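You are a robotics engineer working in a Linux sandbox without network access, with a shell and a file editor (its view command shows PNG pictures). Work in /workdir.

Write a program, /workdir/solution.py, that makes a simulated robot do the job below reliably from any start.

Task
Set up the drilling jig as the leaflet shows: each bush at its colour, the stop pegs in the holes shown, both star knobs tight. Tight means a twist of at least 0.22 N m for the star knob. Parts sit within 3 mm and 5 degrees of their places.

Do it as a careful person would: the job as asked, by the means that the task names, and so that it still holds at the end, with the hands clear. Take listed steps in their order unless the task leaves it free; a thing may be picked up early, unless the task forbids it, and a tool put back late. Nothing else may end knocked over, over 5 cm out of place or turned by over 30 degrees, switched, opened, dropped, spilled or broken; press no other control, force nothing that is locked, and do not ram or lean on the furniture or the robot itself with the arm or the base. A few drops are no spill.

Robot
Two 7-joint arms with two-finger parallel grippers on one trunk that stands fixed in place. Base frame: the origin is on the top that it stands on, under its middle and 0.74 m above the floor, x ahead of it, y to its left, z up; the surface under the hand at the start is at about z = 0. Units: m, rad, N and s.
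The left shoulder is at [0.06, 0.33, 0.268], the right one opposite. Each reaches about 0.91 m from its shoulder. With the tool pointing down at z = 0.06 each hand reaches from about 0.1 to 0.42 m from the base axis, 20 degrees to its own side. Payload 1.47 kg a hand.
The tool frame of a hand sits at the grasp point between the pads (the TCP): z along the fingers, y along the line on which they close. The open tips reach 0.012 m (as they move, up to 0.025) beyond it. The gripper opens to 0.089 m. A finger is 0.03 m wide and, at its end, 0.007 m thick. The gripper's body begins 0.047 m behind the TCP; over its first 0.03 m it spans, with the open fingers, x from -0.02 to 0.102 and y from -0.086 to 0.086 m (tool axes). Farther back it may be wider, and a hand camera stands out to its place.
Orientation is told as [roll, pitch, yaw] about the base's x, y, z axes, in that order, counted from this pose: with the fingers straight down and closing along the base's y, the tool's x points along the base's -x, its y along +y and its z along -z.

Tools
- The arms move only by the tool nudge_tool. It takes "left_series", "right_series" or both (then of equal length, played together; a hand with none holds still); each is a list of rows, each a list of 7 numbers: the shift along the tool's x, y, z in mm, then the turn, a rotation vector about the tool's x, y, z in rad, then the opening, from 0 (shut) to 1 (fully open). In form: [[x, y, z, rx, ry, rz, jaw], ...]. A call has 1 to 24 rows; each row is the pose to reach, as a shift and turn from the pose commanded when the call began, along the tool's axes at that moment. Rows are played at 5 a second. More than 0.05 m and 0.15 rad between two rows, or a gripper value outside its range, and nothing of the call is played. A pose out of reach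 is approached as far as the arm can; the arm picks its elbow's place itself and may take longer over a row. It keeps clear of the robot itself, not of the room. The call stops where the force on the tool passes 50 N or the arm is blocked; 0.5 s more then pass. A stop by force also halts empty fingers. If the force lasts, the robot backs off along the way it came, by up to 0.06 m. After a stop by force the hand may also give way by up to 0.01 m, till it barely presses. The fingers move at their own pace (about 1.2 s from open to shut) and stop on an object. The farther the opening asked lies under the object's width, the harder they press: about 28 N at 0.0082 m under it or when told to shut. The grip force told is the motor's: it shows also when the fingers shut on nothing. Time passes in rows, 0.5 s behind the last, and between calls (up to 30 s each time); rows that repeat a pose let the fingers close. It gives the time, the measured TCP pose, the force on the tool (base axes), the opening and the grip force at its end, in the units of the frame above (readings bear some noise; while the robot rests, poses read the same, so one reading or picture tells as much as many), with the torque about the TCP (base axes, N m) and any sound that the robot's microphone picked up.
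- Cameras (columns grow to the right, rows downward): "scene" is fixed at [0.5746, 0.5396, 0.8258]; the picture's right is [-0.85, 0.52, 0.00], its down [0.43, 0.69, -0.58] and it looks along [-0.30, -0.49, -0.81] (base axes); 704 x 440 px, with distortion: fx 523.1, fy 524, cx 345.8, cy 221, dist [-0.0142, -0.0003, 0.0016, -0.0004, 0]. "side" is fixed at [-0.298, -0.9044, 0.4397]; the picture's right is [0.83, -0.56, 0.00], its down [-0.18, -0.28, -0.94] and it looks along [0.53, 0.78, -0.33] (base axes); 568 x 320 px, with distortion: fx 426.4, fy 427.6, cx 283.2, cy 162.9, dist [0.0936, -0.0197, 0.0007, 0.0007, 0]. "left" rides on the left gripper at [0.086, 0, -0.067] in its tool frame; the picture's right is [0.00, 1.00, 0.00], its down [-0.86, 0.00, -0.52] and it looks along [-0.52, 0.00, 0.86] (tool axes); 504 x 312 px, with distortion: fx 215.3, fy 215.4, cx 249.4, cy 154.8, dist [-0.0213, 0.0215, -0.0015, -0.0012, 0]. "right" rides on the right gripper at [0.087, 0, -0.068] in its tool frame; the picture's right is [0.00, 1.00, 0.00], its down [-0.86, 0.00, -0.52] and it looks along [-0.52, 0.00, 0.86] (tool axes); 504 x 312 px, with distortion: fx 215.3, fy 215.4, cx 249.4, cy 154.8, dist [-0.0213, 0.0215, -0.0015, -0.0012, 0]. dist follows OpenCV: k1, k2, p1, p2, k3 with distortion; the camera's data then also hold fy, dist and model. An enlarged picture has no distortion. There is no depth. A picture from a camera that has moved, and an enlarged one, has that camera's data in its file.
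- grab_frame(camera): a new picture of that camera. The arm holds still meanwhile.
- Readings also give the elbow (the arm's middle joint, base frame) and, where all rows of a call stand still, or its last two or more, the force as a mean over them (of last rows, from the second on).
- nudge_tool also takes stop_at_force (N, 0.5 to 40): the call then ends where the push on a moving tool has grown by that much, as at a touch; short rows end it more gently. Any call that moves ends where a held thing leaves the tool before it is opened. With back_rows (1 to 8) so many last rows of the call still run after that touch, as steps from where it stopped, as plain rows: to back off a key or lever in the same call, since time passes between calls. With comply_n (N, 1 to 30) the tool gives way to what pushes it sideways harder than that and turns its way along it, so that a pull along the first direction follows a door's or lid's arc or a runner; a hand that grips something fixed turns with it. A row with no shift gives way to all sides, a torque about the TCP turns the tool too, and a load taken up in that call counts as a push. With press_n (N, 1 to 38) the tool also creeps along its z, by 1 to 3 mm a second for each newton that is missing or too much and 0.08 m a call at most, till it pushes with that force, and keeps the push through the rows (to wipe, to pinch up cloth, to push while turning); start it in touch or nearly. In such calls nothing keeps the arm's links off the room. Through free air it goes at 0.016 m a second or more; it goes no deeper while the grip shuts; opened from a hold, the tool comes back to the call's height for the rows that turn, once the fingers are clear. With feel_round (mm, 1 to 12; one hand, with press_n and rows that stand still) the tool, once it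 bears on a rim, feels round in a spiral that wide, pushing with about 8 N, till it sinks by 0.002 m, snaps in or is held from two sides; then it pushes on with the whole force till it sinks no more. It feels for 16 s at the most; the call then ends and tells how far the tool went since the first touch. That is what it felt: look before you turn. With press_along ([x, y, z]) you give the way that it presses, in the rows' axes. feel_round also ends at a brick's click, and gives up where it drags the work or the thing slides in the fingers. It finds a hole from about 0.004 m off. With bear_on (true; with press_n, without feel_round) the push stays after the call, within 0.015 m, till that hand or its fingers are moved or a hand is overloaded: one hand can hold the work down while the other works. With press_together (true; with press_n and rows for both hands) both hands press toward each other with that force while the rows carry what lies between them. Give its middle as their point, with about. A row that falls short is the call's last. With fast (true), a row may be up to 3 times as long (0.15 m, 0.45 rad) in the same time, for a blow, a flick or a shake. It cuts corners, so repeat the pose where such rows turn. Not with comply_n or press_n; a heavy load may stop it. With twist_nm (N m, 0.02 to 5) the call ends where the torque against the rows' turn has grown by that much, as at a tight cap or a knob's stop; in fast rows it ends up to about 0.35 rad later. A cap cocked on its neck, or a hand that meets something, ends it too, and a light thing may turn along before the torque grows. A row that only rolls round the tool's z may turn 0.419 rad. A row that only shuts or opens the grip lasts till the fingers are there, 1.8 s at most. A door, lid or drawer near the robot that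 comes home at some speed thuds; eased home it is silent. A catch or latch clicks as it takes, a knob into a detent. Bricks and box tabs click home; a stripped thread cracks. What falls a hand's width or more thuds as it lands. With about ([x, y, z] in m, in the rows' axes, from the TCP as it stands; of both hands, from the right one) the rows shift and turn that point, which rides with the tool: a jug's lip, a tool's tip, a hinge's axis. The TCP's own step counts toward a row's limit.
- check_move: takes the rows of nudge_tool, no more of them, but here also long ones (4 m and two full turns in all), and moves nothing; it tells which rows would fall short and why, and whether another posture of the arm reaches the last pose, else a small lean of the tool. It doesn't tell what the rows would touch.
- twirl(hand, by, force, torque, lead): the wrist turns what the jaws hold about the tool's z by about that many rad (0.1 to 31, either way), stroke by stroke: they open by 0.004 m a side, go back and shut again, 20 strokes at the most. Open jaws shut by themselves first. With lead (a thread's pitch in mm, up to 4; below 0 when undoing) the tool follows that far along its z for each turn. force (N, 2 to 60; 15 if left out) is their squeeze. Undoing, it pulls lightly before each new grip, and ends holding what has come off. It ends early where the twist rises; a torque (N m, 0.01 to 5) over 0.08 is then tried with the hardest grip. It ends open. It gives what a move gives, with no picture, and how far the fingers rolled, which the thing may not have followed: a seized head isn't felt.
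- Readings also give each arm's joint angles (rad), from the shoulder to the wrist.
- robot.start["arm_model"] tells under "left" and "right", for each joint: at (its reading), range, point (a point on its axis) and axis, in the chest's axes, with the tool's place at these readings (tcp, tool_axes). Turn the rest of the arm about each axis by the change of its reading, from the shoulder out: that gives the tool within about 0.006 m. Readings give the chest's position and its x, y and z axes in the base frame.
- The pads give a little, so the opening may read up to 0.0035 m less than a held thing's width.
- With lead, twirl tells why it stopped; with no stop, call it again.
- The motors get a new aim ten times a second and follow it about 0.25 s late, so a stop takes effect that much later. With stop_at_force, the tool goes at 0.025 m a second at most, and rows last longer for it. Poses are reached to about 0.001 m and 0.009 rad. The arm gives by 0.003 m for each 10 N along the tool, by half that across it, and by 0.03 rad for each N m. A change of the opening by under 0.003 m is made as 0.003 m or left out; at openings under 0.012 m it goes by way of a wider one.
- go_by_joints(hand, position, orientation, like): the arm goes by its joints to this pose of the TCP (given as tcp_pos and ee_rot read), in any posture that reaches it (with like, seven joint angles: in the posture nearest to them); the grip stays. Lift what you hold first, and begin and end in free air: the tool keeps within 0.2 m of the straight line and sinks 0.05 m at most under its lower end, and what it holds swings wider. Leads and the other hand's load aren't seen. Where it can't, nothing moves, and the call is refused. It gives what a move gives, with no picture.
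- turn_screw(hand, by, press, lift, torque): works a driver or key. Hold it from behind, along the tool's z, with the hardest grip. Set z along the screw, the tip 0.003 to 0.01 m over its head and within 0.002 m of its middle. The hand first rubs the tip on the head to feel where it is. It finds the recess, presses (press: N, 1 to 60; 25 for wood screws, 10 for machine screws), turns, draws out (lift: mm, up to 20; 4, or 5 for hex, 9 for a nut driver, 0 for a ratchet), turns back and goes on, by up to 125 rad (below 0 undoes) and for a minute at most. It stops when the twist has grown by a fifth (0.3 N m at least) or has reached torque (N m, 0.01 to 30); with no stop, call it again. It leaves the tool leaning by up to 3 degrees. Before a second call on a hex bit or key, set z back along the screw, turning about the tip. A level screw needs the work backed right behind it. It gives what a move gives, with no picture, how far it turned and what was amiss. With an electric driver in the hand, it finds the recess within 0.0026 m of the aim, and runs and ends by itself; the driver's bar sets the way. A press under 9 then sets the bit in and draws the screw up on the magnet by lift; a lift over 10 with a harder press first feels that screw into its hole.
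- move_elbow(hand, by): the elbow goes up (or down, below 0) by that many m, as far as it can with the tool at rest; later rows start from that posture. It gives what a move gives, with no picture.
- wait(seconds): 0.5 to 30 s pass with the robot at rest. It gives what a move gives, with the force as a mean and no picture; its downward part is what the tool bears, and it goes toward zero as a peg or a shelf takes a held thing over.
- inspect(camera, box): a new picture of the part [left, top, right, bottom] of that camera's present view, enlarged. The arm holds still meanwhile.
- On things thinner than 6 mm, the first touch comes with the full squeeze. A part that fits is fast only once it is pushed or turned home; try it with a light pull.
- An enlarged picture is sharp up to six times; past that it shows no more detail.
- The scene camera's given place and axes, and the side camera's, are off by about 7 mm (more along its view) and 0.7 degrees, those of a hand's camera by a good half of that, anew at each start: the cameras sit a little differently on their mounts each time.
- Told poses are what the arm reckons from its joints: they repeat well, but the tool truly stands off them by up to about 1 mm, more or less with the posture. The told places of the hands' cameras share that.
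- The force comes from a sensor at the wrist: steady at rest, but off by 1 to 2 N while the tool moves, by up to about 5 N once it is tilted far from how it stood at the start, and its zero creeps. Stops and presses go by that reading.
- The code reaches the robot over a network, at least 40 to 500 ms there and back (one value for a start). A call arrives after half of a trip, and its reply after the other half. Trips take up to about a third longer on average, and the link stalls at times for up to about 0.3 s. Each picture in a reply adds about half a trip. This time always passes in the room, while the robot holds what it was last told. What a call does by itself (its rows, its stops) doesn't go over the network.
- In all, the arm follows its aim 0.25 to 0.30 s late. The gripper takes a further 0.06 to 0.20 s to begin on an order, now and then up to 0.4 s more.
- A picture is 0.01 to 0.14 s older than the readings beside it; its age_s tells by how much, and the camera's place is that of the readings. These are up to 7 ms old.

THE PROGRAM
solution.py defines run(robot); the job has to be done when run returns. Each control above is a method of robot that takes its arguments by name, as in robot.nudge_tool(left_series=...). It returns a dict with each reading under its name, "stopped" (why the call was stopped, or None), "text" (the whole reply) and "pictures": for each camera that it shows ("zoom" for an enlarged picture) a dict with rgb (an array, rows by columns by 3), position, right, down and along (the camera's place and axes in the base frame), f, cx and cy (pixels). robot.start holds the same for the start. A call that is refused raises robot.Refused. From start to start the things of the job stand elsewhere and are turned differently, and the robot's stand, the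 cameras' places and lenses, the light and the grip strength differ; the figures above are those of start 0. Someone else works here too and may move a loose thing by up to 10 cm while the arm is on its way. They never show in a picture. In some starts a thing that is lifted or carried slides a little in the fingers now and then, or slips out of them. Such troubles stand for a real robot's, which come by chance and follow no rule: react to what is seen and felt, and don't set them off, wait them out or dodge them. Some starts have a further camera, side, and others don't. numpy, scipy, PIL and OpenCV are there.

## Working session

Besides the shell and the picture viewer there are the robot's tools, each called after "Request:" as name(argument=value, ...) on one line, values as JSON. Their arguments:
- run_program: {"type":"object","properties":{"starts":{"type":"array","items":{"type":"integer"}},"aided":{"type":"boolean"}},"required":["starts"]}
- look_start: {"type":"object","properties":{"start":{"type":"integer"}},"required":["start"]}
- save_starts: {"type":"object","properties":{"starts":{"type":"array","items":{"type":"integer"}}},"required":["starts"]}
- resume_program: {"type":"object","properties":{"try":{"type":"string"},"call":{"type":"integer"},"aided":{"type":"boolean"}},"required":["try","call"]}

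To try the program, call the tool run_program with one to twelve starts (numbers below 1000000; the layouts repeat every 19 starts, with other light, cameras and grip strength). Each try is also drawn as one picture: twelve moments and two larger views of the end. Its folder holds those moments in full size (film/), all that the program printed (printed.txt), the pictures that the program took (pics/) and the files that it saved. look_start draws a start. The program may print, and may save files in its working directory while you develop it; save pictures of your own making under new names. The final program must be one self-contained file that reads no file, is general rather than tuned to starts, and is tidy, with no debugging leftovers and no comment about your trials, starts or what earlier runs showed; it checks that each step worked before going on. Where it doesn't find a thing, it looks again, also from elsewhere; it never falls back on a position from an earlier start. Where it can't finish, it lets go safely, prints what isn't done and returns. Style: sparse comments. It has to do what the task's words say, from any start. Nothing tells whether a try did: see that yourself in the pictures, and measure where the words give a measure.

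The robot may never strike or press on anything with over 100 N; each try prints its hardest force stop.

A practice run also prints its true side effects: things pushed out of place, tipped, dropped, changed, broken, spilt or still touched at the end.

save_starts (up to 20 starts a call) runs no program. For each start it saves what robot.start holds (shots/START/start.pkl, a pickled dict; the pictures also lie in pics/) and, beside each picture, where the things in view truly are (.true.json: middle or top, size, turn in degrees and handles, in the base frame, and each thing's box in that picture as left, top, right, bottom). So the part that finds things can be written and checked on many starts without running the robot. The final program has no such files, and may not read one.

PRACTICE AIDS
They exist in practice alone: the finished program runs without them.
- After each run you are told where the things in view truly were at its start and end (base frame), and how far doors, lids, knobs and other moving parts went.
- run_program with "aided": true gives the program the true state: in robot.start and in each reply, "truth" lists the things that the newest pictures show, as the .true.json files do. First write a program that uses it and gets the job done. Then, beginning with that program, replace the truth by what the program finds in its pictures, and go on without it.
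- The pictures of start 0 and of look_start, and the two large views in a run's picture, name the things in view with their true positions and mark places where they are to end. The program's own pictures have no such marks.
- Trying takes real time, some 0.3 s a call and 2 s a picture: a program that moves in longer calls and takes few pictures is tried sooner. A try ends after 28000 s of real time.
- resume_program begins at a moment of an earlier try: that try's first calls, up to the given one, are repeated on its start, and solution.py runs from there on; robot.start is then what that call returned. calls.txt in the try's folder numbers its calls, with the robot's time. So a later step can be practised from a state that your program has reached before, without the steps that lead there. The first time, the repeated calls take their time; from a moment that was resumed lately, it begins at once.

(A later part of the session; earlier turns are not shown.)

```bash
cd /workdir && cat src/14_parts.py src/30_fit.py src/32_find.py
```

```text
# ---------------------------------------------------------------- the parts, in mm; z is up as assembled

PLATE_TOP, BAR_TOP, STUD_TOP = 18.0, 62.0, 73.0
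STUDS = [(10, 100), (10, -100)]
PEG_HOLES = [(-42, y) for y in (80, 40, 0, -40, -80)]
BUSH_HOLES = [(0, y) for y in (54, 18, -18, -54)]
HOLDER_HOLES = [(-24, y) for y in range(-100, 101, 40)]
BORES = {'red': 2.9, 'yellow': 3.9, 'green': 4.95, 'blue': 5.95}

NAMES = {'fence': 'fence', 'riser': 'riser block', 'bar': 'guide bar', 'washer': 'washer', 'knob': 'star knob',
         'peg': 'stop peg', **{colour: colour + ' bush' for colour in BORES}}
SHANKS = {'fence': 13.0, 'peg': 14.0, **dict.fromkeys(BORES, 13.5)}
STAND_HEIGHTS = {'bar': 20.0, 'washer': 22.0}
BAR_REST = [box((-11, 11), (-88, 88), (-20, -1))] + [box((-30, 30), (y - 7, y + 7), (-20, 0)) for y in (-82, 82)]
WASHER_STAND = [box((-45, 45), (-20, 20), (0, 12))] + [rod(6, (12, 21), (x, 0)) for x in (-24, 24)]

# The leaflet's frame lies at the middle of its lower edge; in SHEET, x runs up the sheet and y to its left.
SHEET = pose((-0.002, 0, 0.005), turn(Y * np.radians(30 - 90)))
PLAN, PLAN_SCALE = SHEET @ pose((0.0482, -0.1007, 0)), 0.4875
LEAFLET_SOLIDS = [box((0, 300), (-212, 212), (-55, 1)).moved(SHEET), box((62, 200), (-212, 212), (0, 110)),
                  box((122, 200), (-212, 212), (0, 215))]


def star(radius, lobe, z):
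    a = np.arange(72) * np.pi / 36
    r = radius + lobe * np.cos(6 * a)
    return outline(np.column_stack([r * np.cos(a), r * np.sin(a), np.full(72, z)]), 99)


def bush_shape(colour):
    head, shank, bore = rod(11, (13.9, 26.1)), rod(7.9, (1.1, 13.9)), BORES[colour]
    return Shape(colour, [rod(10.5, (13.9, 26.5)), head, shank, rod(6.8, (0, 1.1))],
                 [ring(10.5, 26.5), ring(bore, 26.5, dark=1), ring(10.95, 13.9), ring(7.95, 1.1, n=24), ring(bore, 0, dark=1, n=24)],
                 [head, shank])


def peg_shape():
    head, shank = rod(10.9, (14.7, 31.2)), rod(7.9, (2, 14.7))
    return Shape('brass', [head, shank, rod(6, (0, 32))], [ring(10.85, 31.2, n=48), ring(10.9, 14.7), ring(7.9, 2, n=24)],
                 [head, shank])


def fence_shape():
    pins = [rod(3.8, (0, 13), (0, y)) for y in (-50, 50)]
    ends = [outline([(-9, y, 13), (9, y, 13), (9, y, 37), (-9, y, 37)], 1.5) for y in (-75, 75)]
    sides = [outline([(x, -75, z), (x, 75, z)], 4, closed=False) for x in (-9, 9) for z in (13, 37)]
    return Shape('beech', [box((-9, 9), (-75, 75), (13, 37))] + pins, ends + sides, pins)


def bar_shape():
    top, underside = ([frame(19, 120, z, 4)] + [ring(8.2, z, hole) for hole in BUSH_HOLES]
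                      + [ring(4.5, z, (0, y), n=20) for y in (-100, 100)] for z in (14, 0))
    return Shape('grey', [box((-19, 19), (-120, 120), (0, 14))], top, coat=box((-11.9, 11.9), (-140, 140), (0, 14)),
                 from_below=underside)


def knob_shape():
    hub, flange = rod(9.4, (4, 12)), rod(9, (0, 4))
    lobes = [rod(4.8, (13.2, 23.7), (15.2 * np.cos(a), 15.2 * np.sin(a))) for a in np.arange(6) * np.pi / 3]
    return Shape('black', [rod(16, (12, 25)), hub, flange] + lobes,
                 [ring(8.1, 25, dark=-1), ring(4.3, 25, dark=1), star(16.75, 1.85, 25), star(18.15, 2, 13)[::2], ring(9, 0), ring(9.4, 4)],
                 [hub] + lobes, from_below=[ring(9.05, 0), ring(4.25, 0, dark=1), ring(9.4, 4), ring(9.4, 12, dark=1, n=24),
                                            star(17.15, 1.85, 12), star(18, 2, 23.7)])


def leaflet_shape():
    edges = outline([(0, -210, 0), (297, -210, 0), (297, 210, 0), (0, 210, 0)], 10)
    edges[:, :3], edges[:, 3:6] = apply(SHEET, edges[:, :3]), edges[:, 3:6] @ SHEET[:3, :3].T
    return Shape('grey', [box((0, 297), (-210, 210), (-1, 0)).moved(SHEET)], [edges])


SHAPES = {
    'plate': Shape('birch', [box((-70, 70), (-140, 140), (0, PLATE_TOP))] + [rod(4, (PLATE_TOP, STUD_TOP), s) for s in STUDS],
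                   [frame(70.1, 140.1, PLATE_TOP, 6, -1)] + [ring(8.1, PLATE_TOP, h, 1, 24) for h in PEG_HOLES]
                   + [ring(4.0, PLATE_TOP, (32, y), 1, 16) for y in (-50, 50)]),
    'leaflet': leaflet_shape(),
    'plan': Shape('beech', [box((-34, 34), (-68, 68), (-1, 0))], [frame(70 * PLAN_SCALE, 140 * PLAN_SCALE, 0, 3, 1)]),
    'holder': Shape('pine', [box((-44, 44), (-122, 122), (0, 22))],
                    [frame(44, 122, 22, 6, -1)] + [ring(8.5, 22, h, 1, 12) for h in HOLDER_HOLES]),
    'fence': fence_shape(),
    'riser': Shape('beech', [box((-18, 18), (-18, 18), (0, 30))],
                   [frame(18, 18, 30, 2), ring(4.5, 30, dark=1), frame(18, 18, 0, 4), posts(18, 18, (0, 30), 4),
                    ring(4.5, 0, dark=1)]),
    'bar': bar_shape(),
    'washer': Shape('grey', [rod(12, (0, 2.5))], [ring(12, 2.5, n=48), ring(12, 0), ring(4.3, 2.5, n=24), ring(4.3, 0, n=24)]),
    'knob': knob_shape(),
    'peg': peg_shape(),
    **{colour: bush_shape(colour) for colour in BORES},
}


FENCE_FLIP, BAR_FLIP = (pose(Z * z, turn(Y * np.pi)) for z in (0.05, 0.014))
# Points in the fence's pins, with a row of points to either side of them.
PIN_POINTS = np.array([[(x, y + dy + aside, z) for y in (-50, 50) for x, dy in ((0, 0), (2, 0), (-2, 0), (0, 2), (0, -2))
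                        for z in (1.5, 4, 6.5, 9)] for aside in (-16, 0, 16)]) * MM


def resting(kind, tip, yaws, lift=0.0):
    """Poses of a part tipped about its y by so many degrees, with its middle over the origin."""
    shape = SHAPES[kind]
    R = turn(Y * np.radians(tip)) @ turn(Z * (np.pi / 6 if kind == 'knob' and 0 < tip < 180 else 0))
    middle = R @ shape.middle
    T = pose((-middle[0], -middle[1], lift * MM - (shape.hull @ R.T)[:, 2].min()), R)
    return [flat_pose(0, 0, 0, np.radians(yaw)) @ T for yaw in yaws]


ROUND = ('peg', 'washer', *BORES)
STANCES = {
    'plate': [(0, range(-12, 13, 3))], 'leaflet': [(0, range(-21, 22, 3))], 'holder': [(0, range(0, 360, 4))],
    'fence': [(0, range(0, 180, 4)), (90, range(0, 360, 4)), (180, range(0, 180, 4))],
    'riser': [(0, range(0, 90, 9)), (90, range(0, 180, 9))],
    'bar': [(0, range(0, 180, 3), lift) for lift in (STAND_HEIGHTS['bar'], 0)],
    'washer': [(0, [0], lift) for lift in (STAND_HEIGHTS['washer'], 0)],
    'knob': [(0, range(0, 60, 10)), (180, range(0, 60, 10)), (56, range(0, 360, 12)), (90, range(0, 360, 12))],
    'peg': [(0, [0]), (180, [0]), (90, range(0, 360, 12))],
    **{colour: [(0, [0]), (180, [0]), (78, range(0, 360, 12)), (90, range(0, 360, 12))] for colour in BORES},
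}
RESTS = {kind: [resting(kind, *stance) for stance in stances] for kind, stances in STANCES.items()}
# A part that has fallen may also lean on something.
LEANS = {kind: [resting(kind, tip, range(0, 360, 24)) for tip in tips]
         for kind, tips in {'washer': (18, 40, 65, 90), 'knob': (18, 35, 115, 155), 'riser': (18, 45, 72),
                            **dict.fromkeys(('peg', *BORES), (18, 50, 115, 155))}.items()}
LEANS['bar'] = [resting('bar', tip, range(0, 360 if tip else 180, 3), lift) for tip, lift in ((0, 10), (0, 32), (40, 5), (90, 5))]
LEANS['fence'] = [resting('fence', tip, range(0, 360, 6), 2) for tip in (30, 60, 120, 150)]


class Thing:
    def __init__(self, kind, T, score=1.0):
        self.kind, self.T, self.score = kind, T, score
        self.shape, self.name = SHAPES[kind], NAMES.get(kind, kind)
        self.fitted = self.tight = self.doubtful = False
        self.marks = None

    def solids(self, T=None):
        own = [rod(20, (12, 25)), rod(9.4, (0, 12))] if self.kind == 'knob' else self.shape.solids
        return [s.moved(self.T if T is None else T) for s in own]

    @property
    def middle(self):
        return apply(self.T, self.shape.middle)


# ---------------------------------------------------------------- the robot's hand

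FULL_GAP = 0.0888


def tip_reach(gap):
    """How far the fingertips reach beyond the TCP; the fingers swing on a link."""
    return np.sqrt(0.055 ** 2 - (gap / 2 - 0.009) ** 2) - 0.0299


def finger_solids(gap):
    h, tip = gap / 2 / MM, tip_reach(gap) / MM
    parts = [((-16, 16), (h, h + 7), (tip - 42, tip)), ((-9, 9), (h + 6, h + 13), (tip - 45, tip - 10)),
             ((-16, 16), (h, h + 21), (tip - 70, tip - 42)), ((-9, 9), (h + 20, h + 34), (tip - 80, tip - 53)),
             ((-9, 9), (h + 33, min(h + 52, 87)), (tip - 95, tip - 63))]
    return [box(x, side * np.array(y), z) for x, y, z in parts for side in (-1, 1)]


HAND_BODY = [box((-24, 33), (-55, 55), (-87, -47)), box((-38, 39), (-55, 55), (-165, -87)),
             box((-58, -30), (-28, 28), (-126, -86)), box((75, 114), (-15, 15), (-104, -66)),
             box((38, 80), (-7, 7), (-132, -96))]
HAND_POINTS = np.vstack([s.surface(0.011) for s in HAND_BODY])
OPEN_TIPS = np.array([(x, y, 0.01) for x in (-0.016, 0.016) for y in (-0.052, -0.044, 0.044, 0.052)])


@functools.lru_cache(maxsize=None)
def finger_points(gap_mm):
    return np.vstack([s.surface(0.004 if i < 4 else 0.008) for i, s in enumerate(finger_solids(gap_mm * MM))])


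def clearance(points, solids, cap=0.05):
    """The least distance from points to solids, told up to cap."""
    low, high = points.min(0), points.max(0)
    middle, radius = (low + high) / 2, np.linalg.norm(high - low) / 2
    for s in solids:
        if s.distance(middle) - radius < cap:
            cap = min(cap, s.distance(points).min())
    return cap
# ---------------------------------------------------------------- fitting shapes to edges

def sample(image, pixels):
    p = np.asarray(pixels, np.float32)
    flat = p.reshape(-1, 2)
    pad = -len(flat) % 1024 + 1024
    grid = np.vstack([flat, np.zeros((pad, 2), np.float32)]).reshape(-1, 1024, 2)
    out = cv2.remap(image, grid, None, cv2.INTER_LINEAR, borderMode=cv2.BORDER_REPLICATE)
    return out.reshape(-1, *image.shape[2:])[:len(flat)].reshape(p.shape[:-1] + image.shape[2:])


def smooth_of(view):
    if not hasattr(view, 'smooth'):
        view.smooth = cv2.GaussianBlur(view.rgb.astype(np.float32), (0, 0), 0.8)
    return view.smooth


def visible_edges(view, shape, T, screens=()):
    """Points in the part's frame, their pixels, the normals (toward a polygon's inside) and the dark sides."""
    eye = view.T[:3, 3]
    rows = shape.seen_from(apply(inv(T), eye))
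    points = apply(T, rows[:, :3])
    pixels = view.project(points)
    keep = view.inside(pixels, 3) & ((points - eye) @ view.T[:3, 2] > 0.02)
    for s in (*screens, *view.screens):
        keep &= ~s.hides(eye, points, 0.6 * MM)
    tangent = unit(view.project(points + rows[:, 3:6] @ T[:3, :3].T * 1e-4) - pixels)
    normal = np.column_stack([tangent[:, 1], -tangent[:, 0]])
    return rows[keep, :3], pixels[keep], normal[keep], rows[keep, 6]


def edge_profiles(view, pixels, normal, dark, reach):
    """Edge strength along each normal, at half-pixel offsets."""
    offsets = np.arange(-int(2 * reach) - 1, int(2 * reach) + 2) * 0.5
    line = pixels[:, None] + np.r_[offsets[0] - 1, offsets[0] - 0.5, offsets, offsets[-1] + 0.5,
                                   offsets[-1] + 1][:, None] * normal[:, None]
    side = np.column_stack([-normal[:, 1], normal[:, 0]])[:, None]
    colour = sum(sample(smooth_of(view), line + k * side) for k in (-1.2, 0, 1.2)) / 3
    step = colour[:, 4:] - colour[:, :-4]
    strength = np.linalg.norm(step, axis=-1) / np.sqrt(colour.mean(-1).mean(-1, keepdims=True) + 20)
    strength[step.sum(-1) * dark[:, None] > 0] *= 0.2
    return offsets, strength


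def match_edges(view, pixels, normal, dark, reach):
    """Offset of the best edge along each normal, and a weight for it."""
    offsets, s = edge_profiles(view, pixels, normal, dark, reach)
    peaks = (s[:, 1:-1] >= s[:, :-2]) & (s[:, 1:-1] > s[:, 2:])
    merit = np.sqrt(s[:, 1:-1]) * peaks * np.exp(-0.7 * (offsets[1:-1] / reach) ** 2)
    i, n = merit.argmax(1) + 1, np.arange(len(s))
    a, b, c = s[n, i - 1], s[n, i], s[n, i + 1]
    offset = offsets[i] + 0.5 * np.clip(0.5 * (a - c) / np.minimum(a - 2 * b + c, -1e-6), -1, 1)
    return offset, np.clip((b - 0.35) / 1.0, 0, 1) * (merit.max(1) > 0)


def moved_by(T, d, about=np.zeros(3)):
    R = turn(d[3:]) @ T[:3, :3]
    return pose(apply(T, about) + d[:3] - R @ about, R)


def scale_at(view, point):
    """Pixels per metre."""
    return view.f[0] / max((point - view.T[:3, 3]) @ view.T[:3, 2], 0.03)


def fit(views, shape, T, slack, reach, screens=(), axes=np.eye(3)):
    """Refines a pose. slack: its prior spread in mm and degrees along the given axes; reach: search width in m.

    Returns the pose and the share of the visible edges that were found where it puts them."""
    slack = np.array(slack, float) * ([MM] * 3 + [np.pi / 180] * 3)
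    basis = np.kron(np.eye(2), axes)[:, slack > 0] * slack[slack > 0]
    x = np.zeros(basis.shape[1])
    for shrink in (1, 0.7, 0.45, 0.25, 0.12, 0, 0):
        found = []
        for view in views:
            now = moved_by(T, basis @ x, shape.middle)
            points, pixels, normal, dark = visible_edges(view, shape, now, screens)
            if len(points):
                width = np.clip(reach * shrink * scale_at(view, now[:3, 3]), 2.0, 60)
                offset, weight = match_edges(view, pixels, normal, dark, width)
                found.append((view, points, pixels + offset[:, None] * normal, normal, weight, np.full(len(points), width)))
        if not found:
            return T, 0.0
        weight, width = (np.concatenate([f[k] for f in found]) for k in (4, 5))

        def misses(x):
            now = moved_by(T, basis @ x, shape.middle)
            return np.concatenate([((v.project(apply(now, p)) - u) * n).sum(1) for v, p, u, n, _, _ in found])

        r = misses(x)
        J = np.column_stack([(misses(x + e * 1e-3) - r) / 1e-3 for e in np.eye(len(x))])
        step = np.zeros(len(x))
        for soft in (0.6, 0.4, 0.3, 0.25, 0.25):
            w = weight / (1 + ((r + J @ step) / (soft * width)) ** 2) ** 2 / (0.4 * width + 0.7) ** 2
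            step = -np.linalg.solve(J.T @ (J * w[:, None]) + np.eye(len(x)), J.T @ (w * r) + x)
        x = x + step
    hits = weight * np.exp(-0.5 * ((r + J @ step) / 1.0) ** 2)
    return moved_by(T, basis @ x, shape.middle), float(hits.sum() / max(len(hits), 20))
# ---------------------------------------------------------------- finding shapes by paint and edges

# Relative to the bench top: log(R/G), log(B/G), the darkest and the brightest log level; then spread and most glare.
PAINTS = {'bench': (0, 0, -1.5, 0.2, 0.035, 0.2), 'beech': (0.01, -0.14, 0.2, 0.9, 0.04, 0.35),
          'pine': (-0.09, -0.11, 0.25, 1.0, 0.04, 0.3), 'birch': (-0.12, 0.06, 0.35, 1.2, 0.035, 0.5),
          'grey': (-0.25, 0.19, -0.4, 1.4, 0.06, 0), 'black': (-0.24, 0.19, -1.4, 0.25, 0.075, 0),
          'brass': (0.08, -0.8, -1.2, 1.0, 0.14, 0.45), 'yellow': (-0.07, -0.75, -0.4, 1.1, 0.08, 0.55),
          'red': (0.55, 0.06, -0.8, 0.8, 0.08, 0.55), 'green': (-0.62, -0.17, -0.8, 0.8, 0.08, 0.55),
          'blue': (-0.6, 0.52, -0.8, 0.8, 0.07, 0.45)}
SHADED_BEECH = (0.05, -0.165, -0.55, 0.2, 0.037, 0)
GLARE = np.array([-0.26, 0.21])
LOOK_ALIKE = [('pine', 'birch'), ('brass', 'yellow'), ('grey', 'black')]


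def tones_of(view):
    logs = np.log(smooth_of(view) + 8)
    return np.dstack([logs[..., 0] - logs[..., 1], logs[..., 2] - logs[..., 1], logs.mean(-1)])


def bench_hue(view):
    """The bench's hue in this camera, from a picture that shows much of it."""
    pixels = np.stack(np.meshgrid(np.arange(2, view.width, 4), np.arange(2, view.height, 4)), -1).reshape(-1, 2)
    x, y, _ = view.on_level(pixels, 0).T
    tones = tones_of(view)[pixels[:, 1], pixels[:, 0]][(x > 0) & (x < 0.62) & (np.abs(y) < 0.55)]
    mode = np.array([0.28, -0.22, 4.45])
    for width in (2, 1.5, 1, 1, 0.7, 0.7):
        weights = np.exp(-0.5 * (((tones - mode) / (width * np.array([0.06, 0.06, 0.25]))) ** 2).sum(1)) + 1e-12
        mode = weights @ tones / weights.sum()
    return mode[:2]


def paint_map(view, paint):
    """How likely each pixel is to show this paint."""
    def likeness(figures):
        *hue, low, high, spread, glare = figures
        off, way, level = tones[..., :2] - np.float32(hue), np.float32(GLARE - hue), tones[..., 2]
        off -= np.clip(off @ way / (way @ way + 1e-6), -0.5 * glare, glare)[..., None] * way
        return np.exp(-0.5 * (((off / spread) ** 2).sum(-1) + ((level - np.clip(level, low, high)) / 0.15) ** 2))

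    if paint not in view.maps:
        tones = tones_of(view) - np.r_[view.hue, 0].astype(np.float32)
        levels = tones[..., 2][np.linalg.norm(tones[..., :2], axis=-1) < 0.035]
        tones[..., 2] -= np.median(levels) if len(levels) > 4000 else 4.3
        like = {name: likeness(figures) for name, figures in PAINTS.items()}
        like['beech'] = np.maximum(like['beech'], likeness(SHADED_BEECH))
        for name in PAINTS:
            kin = next((group for group in LOOK_ALIKE if name in group), (name,))
            others = np.max([like[other] for other in PAINTS if other not in kin], axis=0)
            view.maps[name] = (like[name] / (like[name] + others + 0.04)).astype(np.float16)
    return view.maps[paint]


def edge_map(view, blur):
    """The colour gradient's tensor (xx, xy, yy) at a blur in pixels."""
    blur = round(max(blur, 0.9), 1)
    if blur not in view.maps:
        image = cv2.GaussianBlur(view.rgb.astype(np.float32), (0, 0), blur)
        gx, gy = (cv2.Sobel(image, -1, *d) * blur / 8 / np.sqrt(image.mean(-1, keepdims=True) + 20) for d in ((1, 0), (0, 1)))
        view.maps[blur] = np.dstack([(gx * gx).sum(-1), (gx * gy).sum(-1), (gy * gy).sum(-1)]).astype(np.float32)
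    return view.maps[blur]


def uncovered(view, solids):
    """A mask of the pixels that show none of these solids."""
    mask = np.zeros((view.height, view.width), np.uint8)
    mask[2:-2, 2:-2] = 1
    for s in solids:
        corners = s.surface(0.02)
        corners = corners[(corners - view.T[:3, 3]) @ view.T[:3, 2] > 0.01]
        if len(corners):
            cv2.fillConvexPoly(mask, cv2.convexHull(np.clip(view.project(corners), -9000, 9000).astype(np.int32)), 0)
    return mask


def look_up(view, image, points):
    """An image's values at these points, and whether they are in the picture and not behind a finger."""
    if not hasattr(view, 'free'):
        view.free = uncovered(view, view.screens)
    pixels = np.clip(view.project(points) + 0.5, 0, [view.width - 1, view.height - 1]).astype(int)
    return image[pixels[..., 1], pixels[..., 0]], view.free[pixels[..., 1], pixels[..., 0]]


def painted(view, shape, T, shifts=np.zeros((1, 3))):
    """The share of a shape's faces that show its paint, for each shift of its pose."""
    points, weights = shape.faces_seen(T, view.T[:3, 3])
    values, seen = look_up(view, paint_map(view, shape.paint), points + shifts[:, None])
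    return (values * seen) @ weights / np.maximum(seen @ weights, 0.7 * weights.sum() + 1e-9)


def outlined(view, shape, T, shifts, step):
    """How well a shape's edges lie on the picture's, to within a step, for each shift of its pose."""
    rows = shape.seen_from(apply(inv(T), view.T[:3, 3]))
    rows = rows[::len(rows) // 90 + 1]
    points = apply(T, rows[:, :3])
    tx, ty = unit(view.project(points + rows[:, 3:6] @ T[:3, :3].T * 1e-4) - view.project(points)).T
    tensor, seen = look_up(view, edge_map(view, 0.55 * step * scale_at(view, apply(T, shape.middle))), points + shifts[:, None])
    xx, xy, yy = np.moveaxis(tensor, -1, 0)
    along = np.maximum(xx * tx * tx + 2 * xy * tx * ty + yy * ty * ty, 0)
    across = np.maximum(np.sqrt(np.maximum(xx + yy - along, 0)) - np.sqrt(along), 0)
    return (across / (across + 0.5) * seen).sum(1) / np.maximum(seen.sum(1), 0.7 * len(rows))


def guesses(view, kind, spots, step, stances=RESTS):
    """(merit, pose) of the best places for a part among the spots under its middle, best first."""
    shape, centre, found = SHAPES[kind], spots.mean(0), []
    for rests in stances.get(kind, ()):
        own = []
        for rest in rests:
            T = shifted(rest, centre)
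            paint = painted(view, shape, T, spots - centre)
            keep = np.argsort(-paint)[:60 if shape.radius < 0.05 else 1500]
            keep = keep[paint[keep] > max(0.15, 0.6 * paint.max())]
            if len(keep):
                merit = outlined(view, shape, T, spots[keep] - centre, step) * np.sqrt(paint[keep])
                own.append((merit.max(), shifted(rest, spots[keep[merit.argmax()]])))
        own.sort(key=lambda g: -g[0])
        found += own[:1] + [g for g in own if between(g[1], own[0][1])[1] > 0.3][:1]
    return sorted(found, key=lambda g: -g[0])


def grid(centre, half_x, half_y, step):
    x, y = np.meshgrid(np.arange(-half_x, half_x + 1e-9, step), np.arange(-half_y, half_y + 1e-9, step), indexing='ij')
    return np.stack([centre[0] + x, centre[1] + y, 0 * x], -1)


def step_for(kind):
    return float(np.clip(SHAPES[kind].radius / 14, 0.003, 0.008))


def scan(view, kind, spots, known, stances=RESTS):
    """Guesses for each patch of the part's paint in a wide picture. spots: a grid on what the part may rest on."""
    shape, step = SHAPES[kind], step_for(kind)
    tops = spots + Z * apply(RESTS[kind][0][0], shape.hull[np.abs(shape.solids[0].distance(shape.hull)) < 1e-4])[:, 2].max()
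    paint, seen = look_up(view, paint_map(view, shape.paint) * cv2.erode(uncovered(view, known), None), tops)
    paint = ndimage.gaussian_filter(paint.astype(float) * seen * ((tops - view.T[:3, 3]) @ view.T[:3, 2] > 0.05), 1.3)
    likely, found = paint > 0.25, []
    while likely.any() and len(found) < 14:
        best = spots[np.unravel_index(np.argmax(paint * likely), paint.shape)]
        near = np.linalg.norm((spots - best)[..., :2], axis=-1) < 1.3 * shape.radius
        found.append(guesses(view, kind, spots[near & ndimage.binary_dilation(likely)], step, stances)[:1])
        likely &= ~near
    return [g for one in found for g in one]


def level_axes(T):
    """Upright axes whose y lies along the part's y, or across a part that has tipped."""
    y = unit(np.cross(Z, T[:3, 2]) if abs(T[2, 2]) < 0.9 else T[:3, 1] * [1, 1, 0])
    return np.column_stack([np.cross(y, Z), y, Z])


def pins_toward(view, T):
    """How much more plainly the fence's steel pins show at this pose than on the opposite face of its body."""
    def plainness(at):
        points = apply(at, PIN_POINTS)
        steel, seen = look_up(view, paint_map(view, 'grey'), points)
        seen = seen[1] * ~SHAPES['fence'].solids[0].moved(at).hides(view.T[:3, 3], points[1], 0.5 * MM)
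        return (steel[1] - (steel[0] + steel[2]) / 2) @ seen / seen.sum() if seen.sum() > 6 else 0.12

    return plainness(T) - plainness(T @ FENCE_FLIP)


def judge(views, kind, T, reach, height=0.0, screens=(), leaning=False):
    """A resting part's fitted pose, and a score for its edges and its paint. height: how unsure that is, in mm."""
    shape, tipped = SHAPES[kind], abs(T[2, 2]) < 0.9
    swing = 4 * (kind == 'fence'), 3 * (tipped and kind not in ('fence', 'riser')), 0 if kind in ROUND and not tipped else 5
    slack = (reach / MM, reach / MM, height, *((9, 9, 9) if leaning else swing))
    T, edges = fit(views, shape, T, slack, reach, screens, level_axes(T))
    if kind == 'fence':
        pins = pins_toward(views[-1], T)
        T, edges = T if pins > 0 else T @ FENCE_FLIP, edges * (0.94 + 0.45 * abs(pins))
    return T, edges * np.sqrt(min(1.0, 1.5 * max(painted(view, shape, T)[0] for view in views)))
```

```bash
cd /workdir && cat > final.py <<'EOF'
"""Builds the clean solution.py from src (no log calls) and lists unused names."""
import ast, glob, re, collections, builtins
text = '\n\n\n'.join(open(f).read().strip('\n') for f in sorted(glob.glob('src/*.py'))) + '\n'
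lines = [re.sub(r'; log\(.*$', '', l) for l in text.split('\n') if not re.match(r'\s*log\(', l)]
text = '\n'.join(lines)
tree = ast.parse(text)
open('solution.py', 'w').write(text)
loads = collections.Counter(n.id for n in ast.walk(tree) if isinstance(n, ast.Name) and isinstance(n.ctx, ast.Load))
attrs = collections.Counter(n.attr for n in ast.walk(tree) if isinstance(n, ast.Attribute) and isinstance(n.ctx, ast.Load))
stores = {n.id for n in ast.walk(tree) if isinstance(n, ast.Name) and isinstance(n.ctx, ast.Store)}
defs = {n.name for n in ast.walk(tree) if isinstance(n, (ast.FunctionDef, ast.ClassDef))}
args = {n.arg for n in ast.walk(tree) if isinstance(n, ast.arg)}
imports = {a.asname or a.name for n in ast.walk(tree) if isinstance(n, (ast.Import, ast.ImportFrom)) for a in n.names}
handlers = {n.name for n in ast.walk(tree) if isinstance(n, ast.ExceptHandler)}
print('undefined', [n for n in loads if n not in stores | defs | args | imports | handlers and not hasattr(builtins, n)])
print('unused defs', [d for d in defs | imports if not loads[d] and not attrs[d] and d not in ('run', '__init__')])
print('unused attrs', {n.attr for n in ast.walk(tree) if isinstance(n, ast.Attribute) and isinstance(n.ctx, ast.Store) and not attrs[n.attr]})
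print('unused globals', [t.id for n in tree.body if isinstance(n, ast.Assign) for t in ast.walk(n) if isinstance(t, ast.Name) and isinstance(t.ctx, ast.Store) and not loads[t.id]])
for f in ast.walk(tree):
    if isinstance(f, ast.FunctionDef):
        used = {n.id for n in ast.walk(f) if isinstance(n, ast.Name) and isinstance(n.ctx, ast.Load)}
        own = {n.id for n in ast.walk(f) if isinstance(n, ast.Name) and isinstance(n.ctx, ast.Store)} | {a.arg for a in f.args.args}
        if own - used - {'_'}:
            print('unused in', f.name, own - used - {'_'})
print(len(lines), 'lines; over 130:', sum(len(l) > 130 for l in lines), '; over 120:', sum(len(l) > 120 for l in lines))
EOF
python3 final.py; awk 'length>130 {print FILENAME":"FNR": "length}' solution.py | wc -l; awk 'length>130' solution.py
```

```text
undefined []
unused defs ['torque']
unused attrs set()
unused globals []
unused in hand_points {'self'}
unused in hand_solids {'self'}
unused in line_is_clear {'self'}
unused in in_sight {'self'}
unused in identify {'merit'}
unused in candidates {'right'}
unused in close_on {'self'}
unused in note_hold {'self'}
unused in has_slid {'self'}
unused in release {'self'}
unused in push {'self'}
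unused in relax {'self'}
unused in unload {'self'}
2309 lines; over 130: 16 ; over 120: 66
16
                 [ring(10.5, 26.5), ring(bore, 26.5, dark=1), ring(10.95, 13.9), ring(7.95, 1.1, n=24), ring(bore, 0, dark=1, n=24)],
                 [ring(8.1, 25, dark=-1), ring(4.3, 25, dark=1), star(16.75, 1.85, 25), star(18.15, 2, 13)[::2], ring(9, 0), ring(9.4, 4)],
        readings += [(np.mean([shares[c][i] for i, c in enumerate(order)]), order, way) for order in itertools.permutations(BORES)]
                                     (3.14, 0.3, 0.19, 0.08), (3.14, 0.3, 0.19, -0.08), (-1.57, 0, 0.22, 0), (-1.57, 0.5, 0.3, 0)):
        for (x, distance), arm in itertools.product(((-0.6, 0.3), (-0.4, 0.36), (-0.75, 0.42)), room.by_nearness(expected[:3, 3])):
            if room.go_to_see(arm, expected[:3, 3], distance, lambda back, R: np.linalg.norm(back - [x, 0, 0.8]), pitches=(0.0, -0.2)):
        for start, width in [(T, 1.5 * MM)] * (not leaning) + [(guess, 3 * MM)] * bool(kind == 'fence' and abs(guess[2, 2]) < 0.5):
                if kind in self.missing() and clearance(point[None], stout(self.room.low())) > (-0.5 if kind == 'washer' else -2) * MM:
                any(self.glance(arm, near * [1, 1, 0] - short * X, turn_by) for short in (0, 0.1) for arm in self.room.by_nearness(near))
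        return [Grip(0.3 * abs(lean) + abs(along) / 60, width, R @ turn(Z * flip) @ turn(Y * lean), (0, along, height), 5, roll=roll)
             for lean in ((0,) if kind in ROUND else (0, -0.3, 0.3, 0.52)) for flip in (0, np.pi) for across in (0, -7, 7, -11, 11)]
        least = min(clearance(apply(at, fingers), solids, least), clearance(apply(at, HAND_POINTS), solids, least + 0.005) - 0.005)
                    and min(apply(at, finger_points(round(gaps[0] / MM)))[:, 2].min() + 4.3 * MM, apply(at, HAND_POINTS)[:, 2].min()) > 5 * MM:
                sure += sorted((least + 1.2 * np.exp(-f / 0.002) + 30 * (max(gaps) - gap), T, gap) for f, gap in free if f > 0.7 * MM)[:1]
            return any(next(self.picks(other, thing, grip, T), None) and next(self.seats(other, thing, grip.T, grip.width, goal), None)
            if score > PLAIN.get(kind, 0.4) and tilt_of(T) < np.radians(16 if kind in PUSH_FITS else 7) and right_way(view, kind, T):
```

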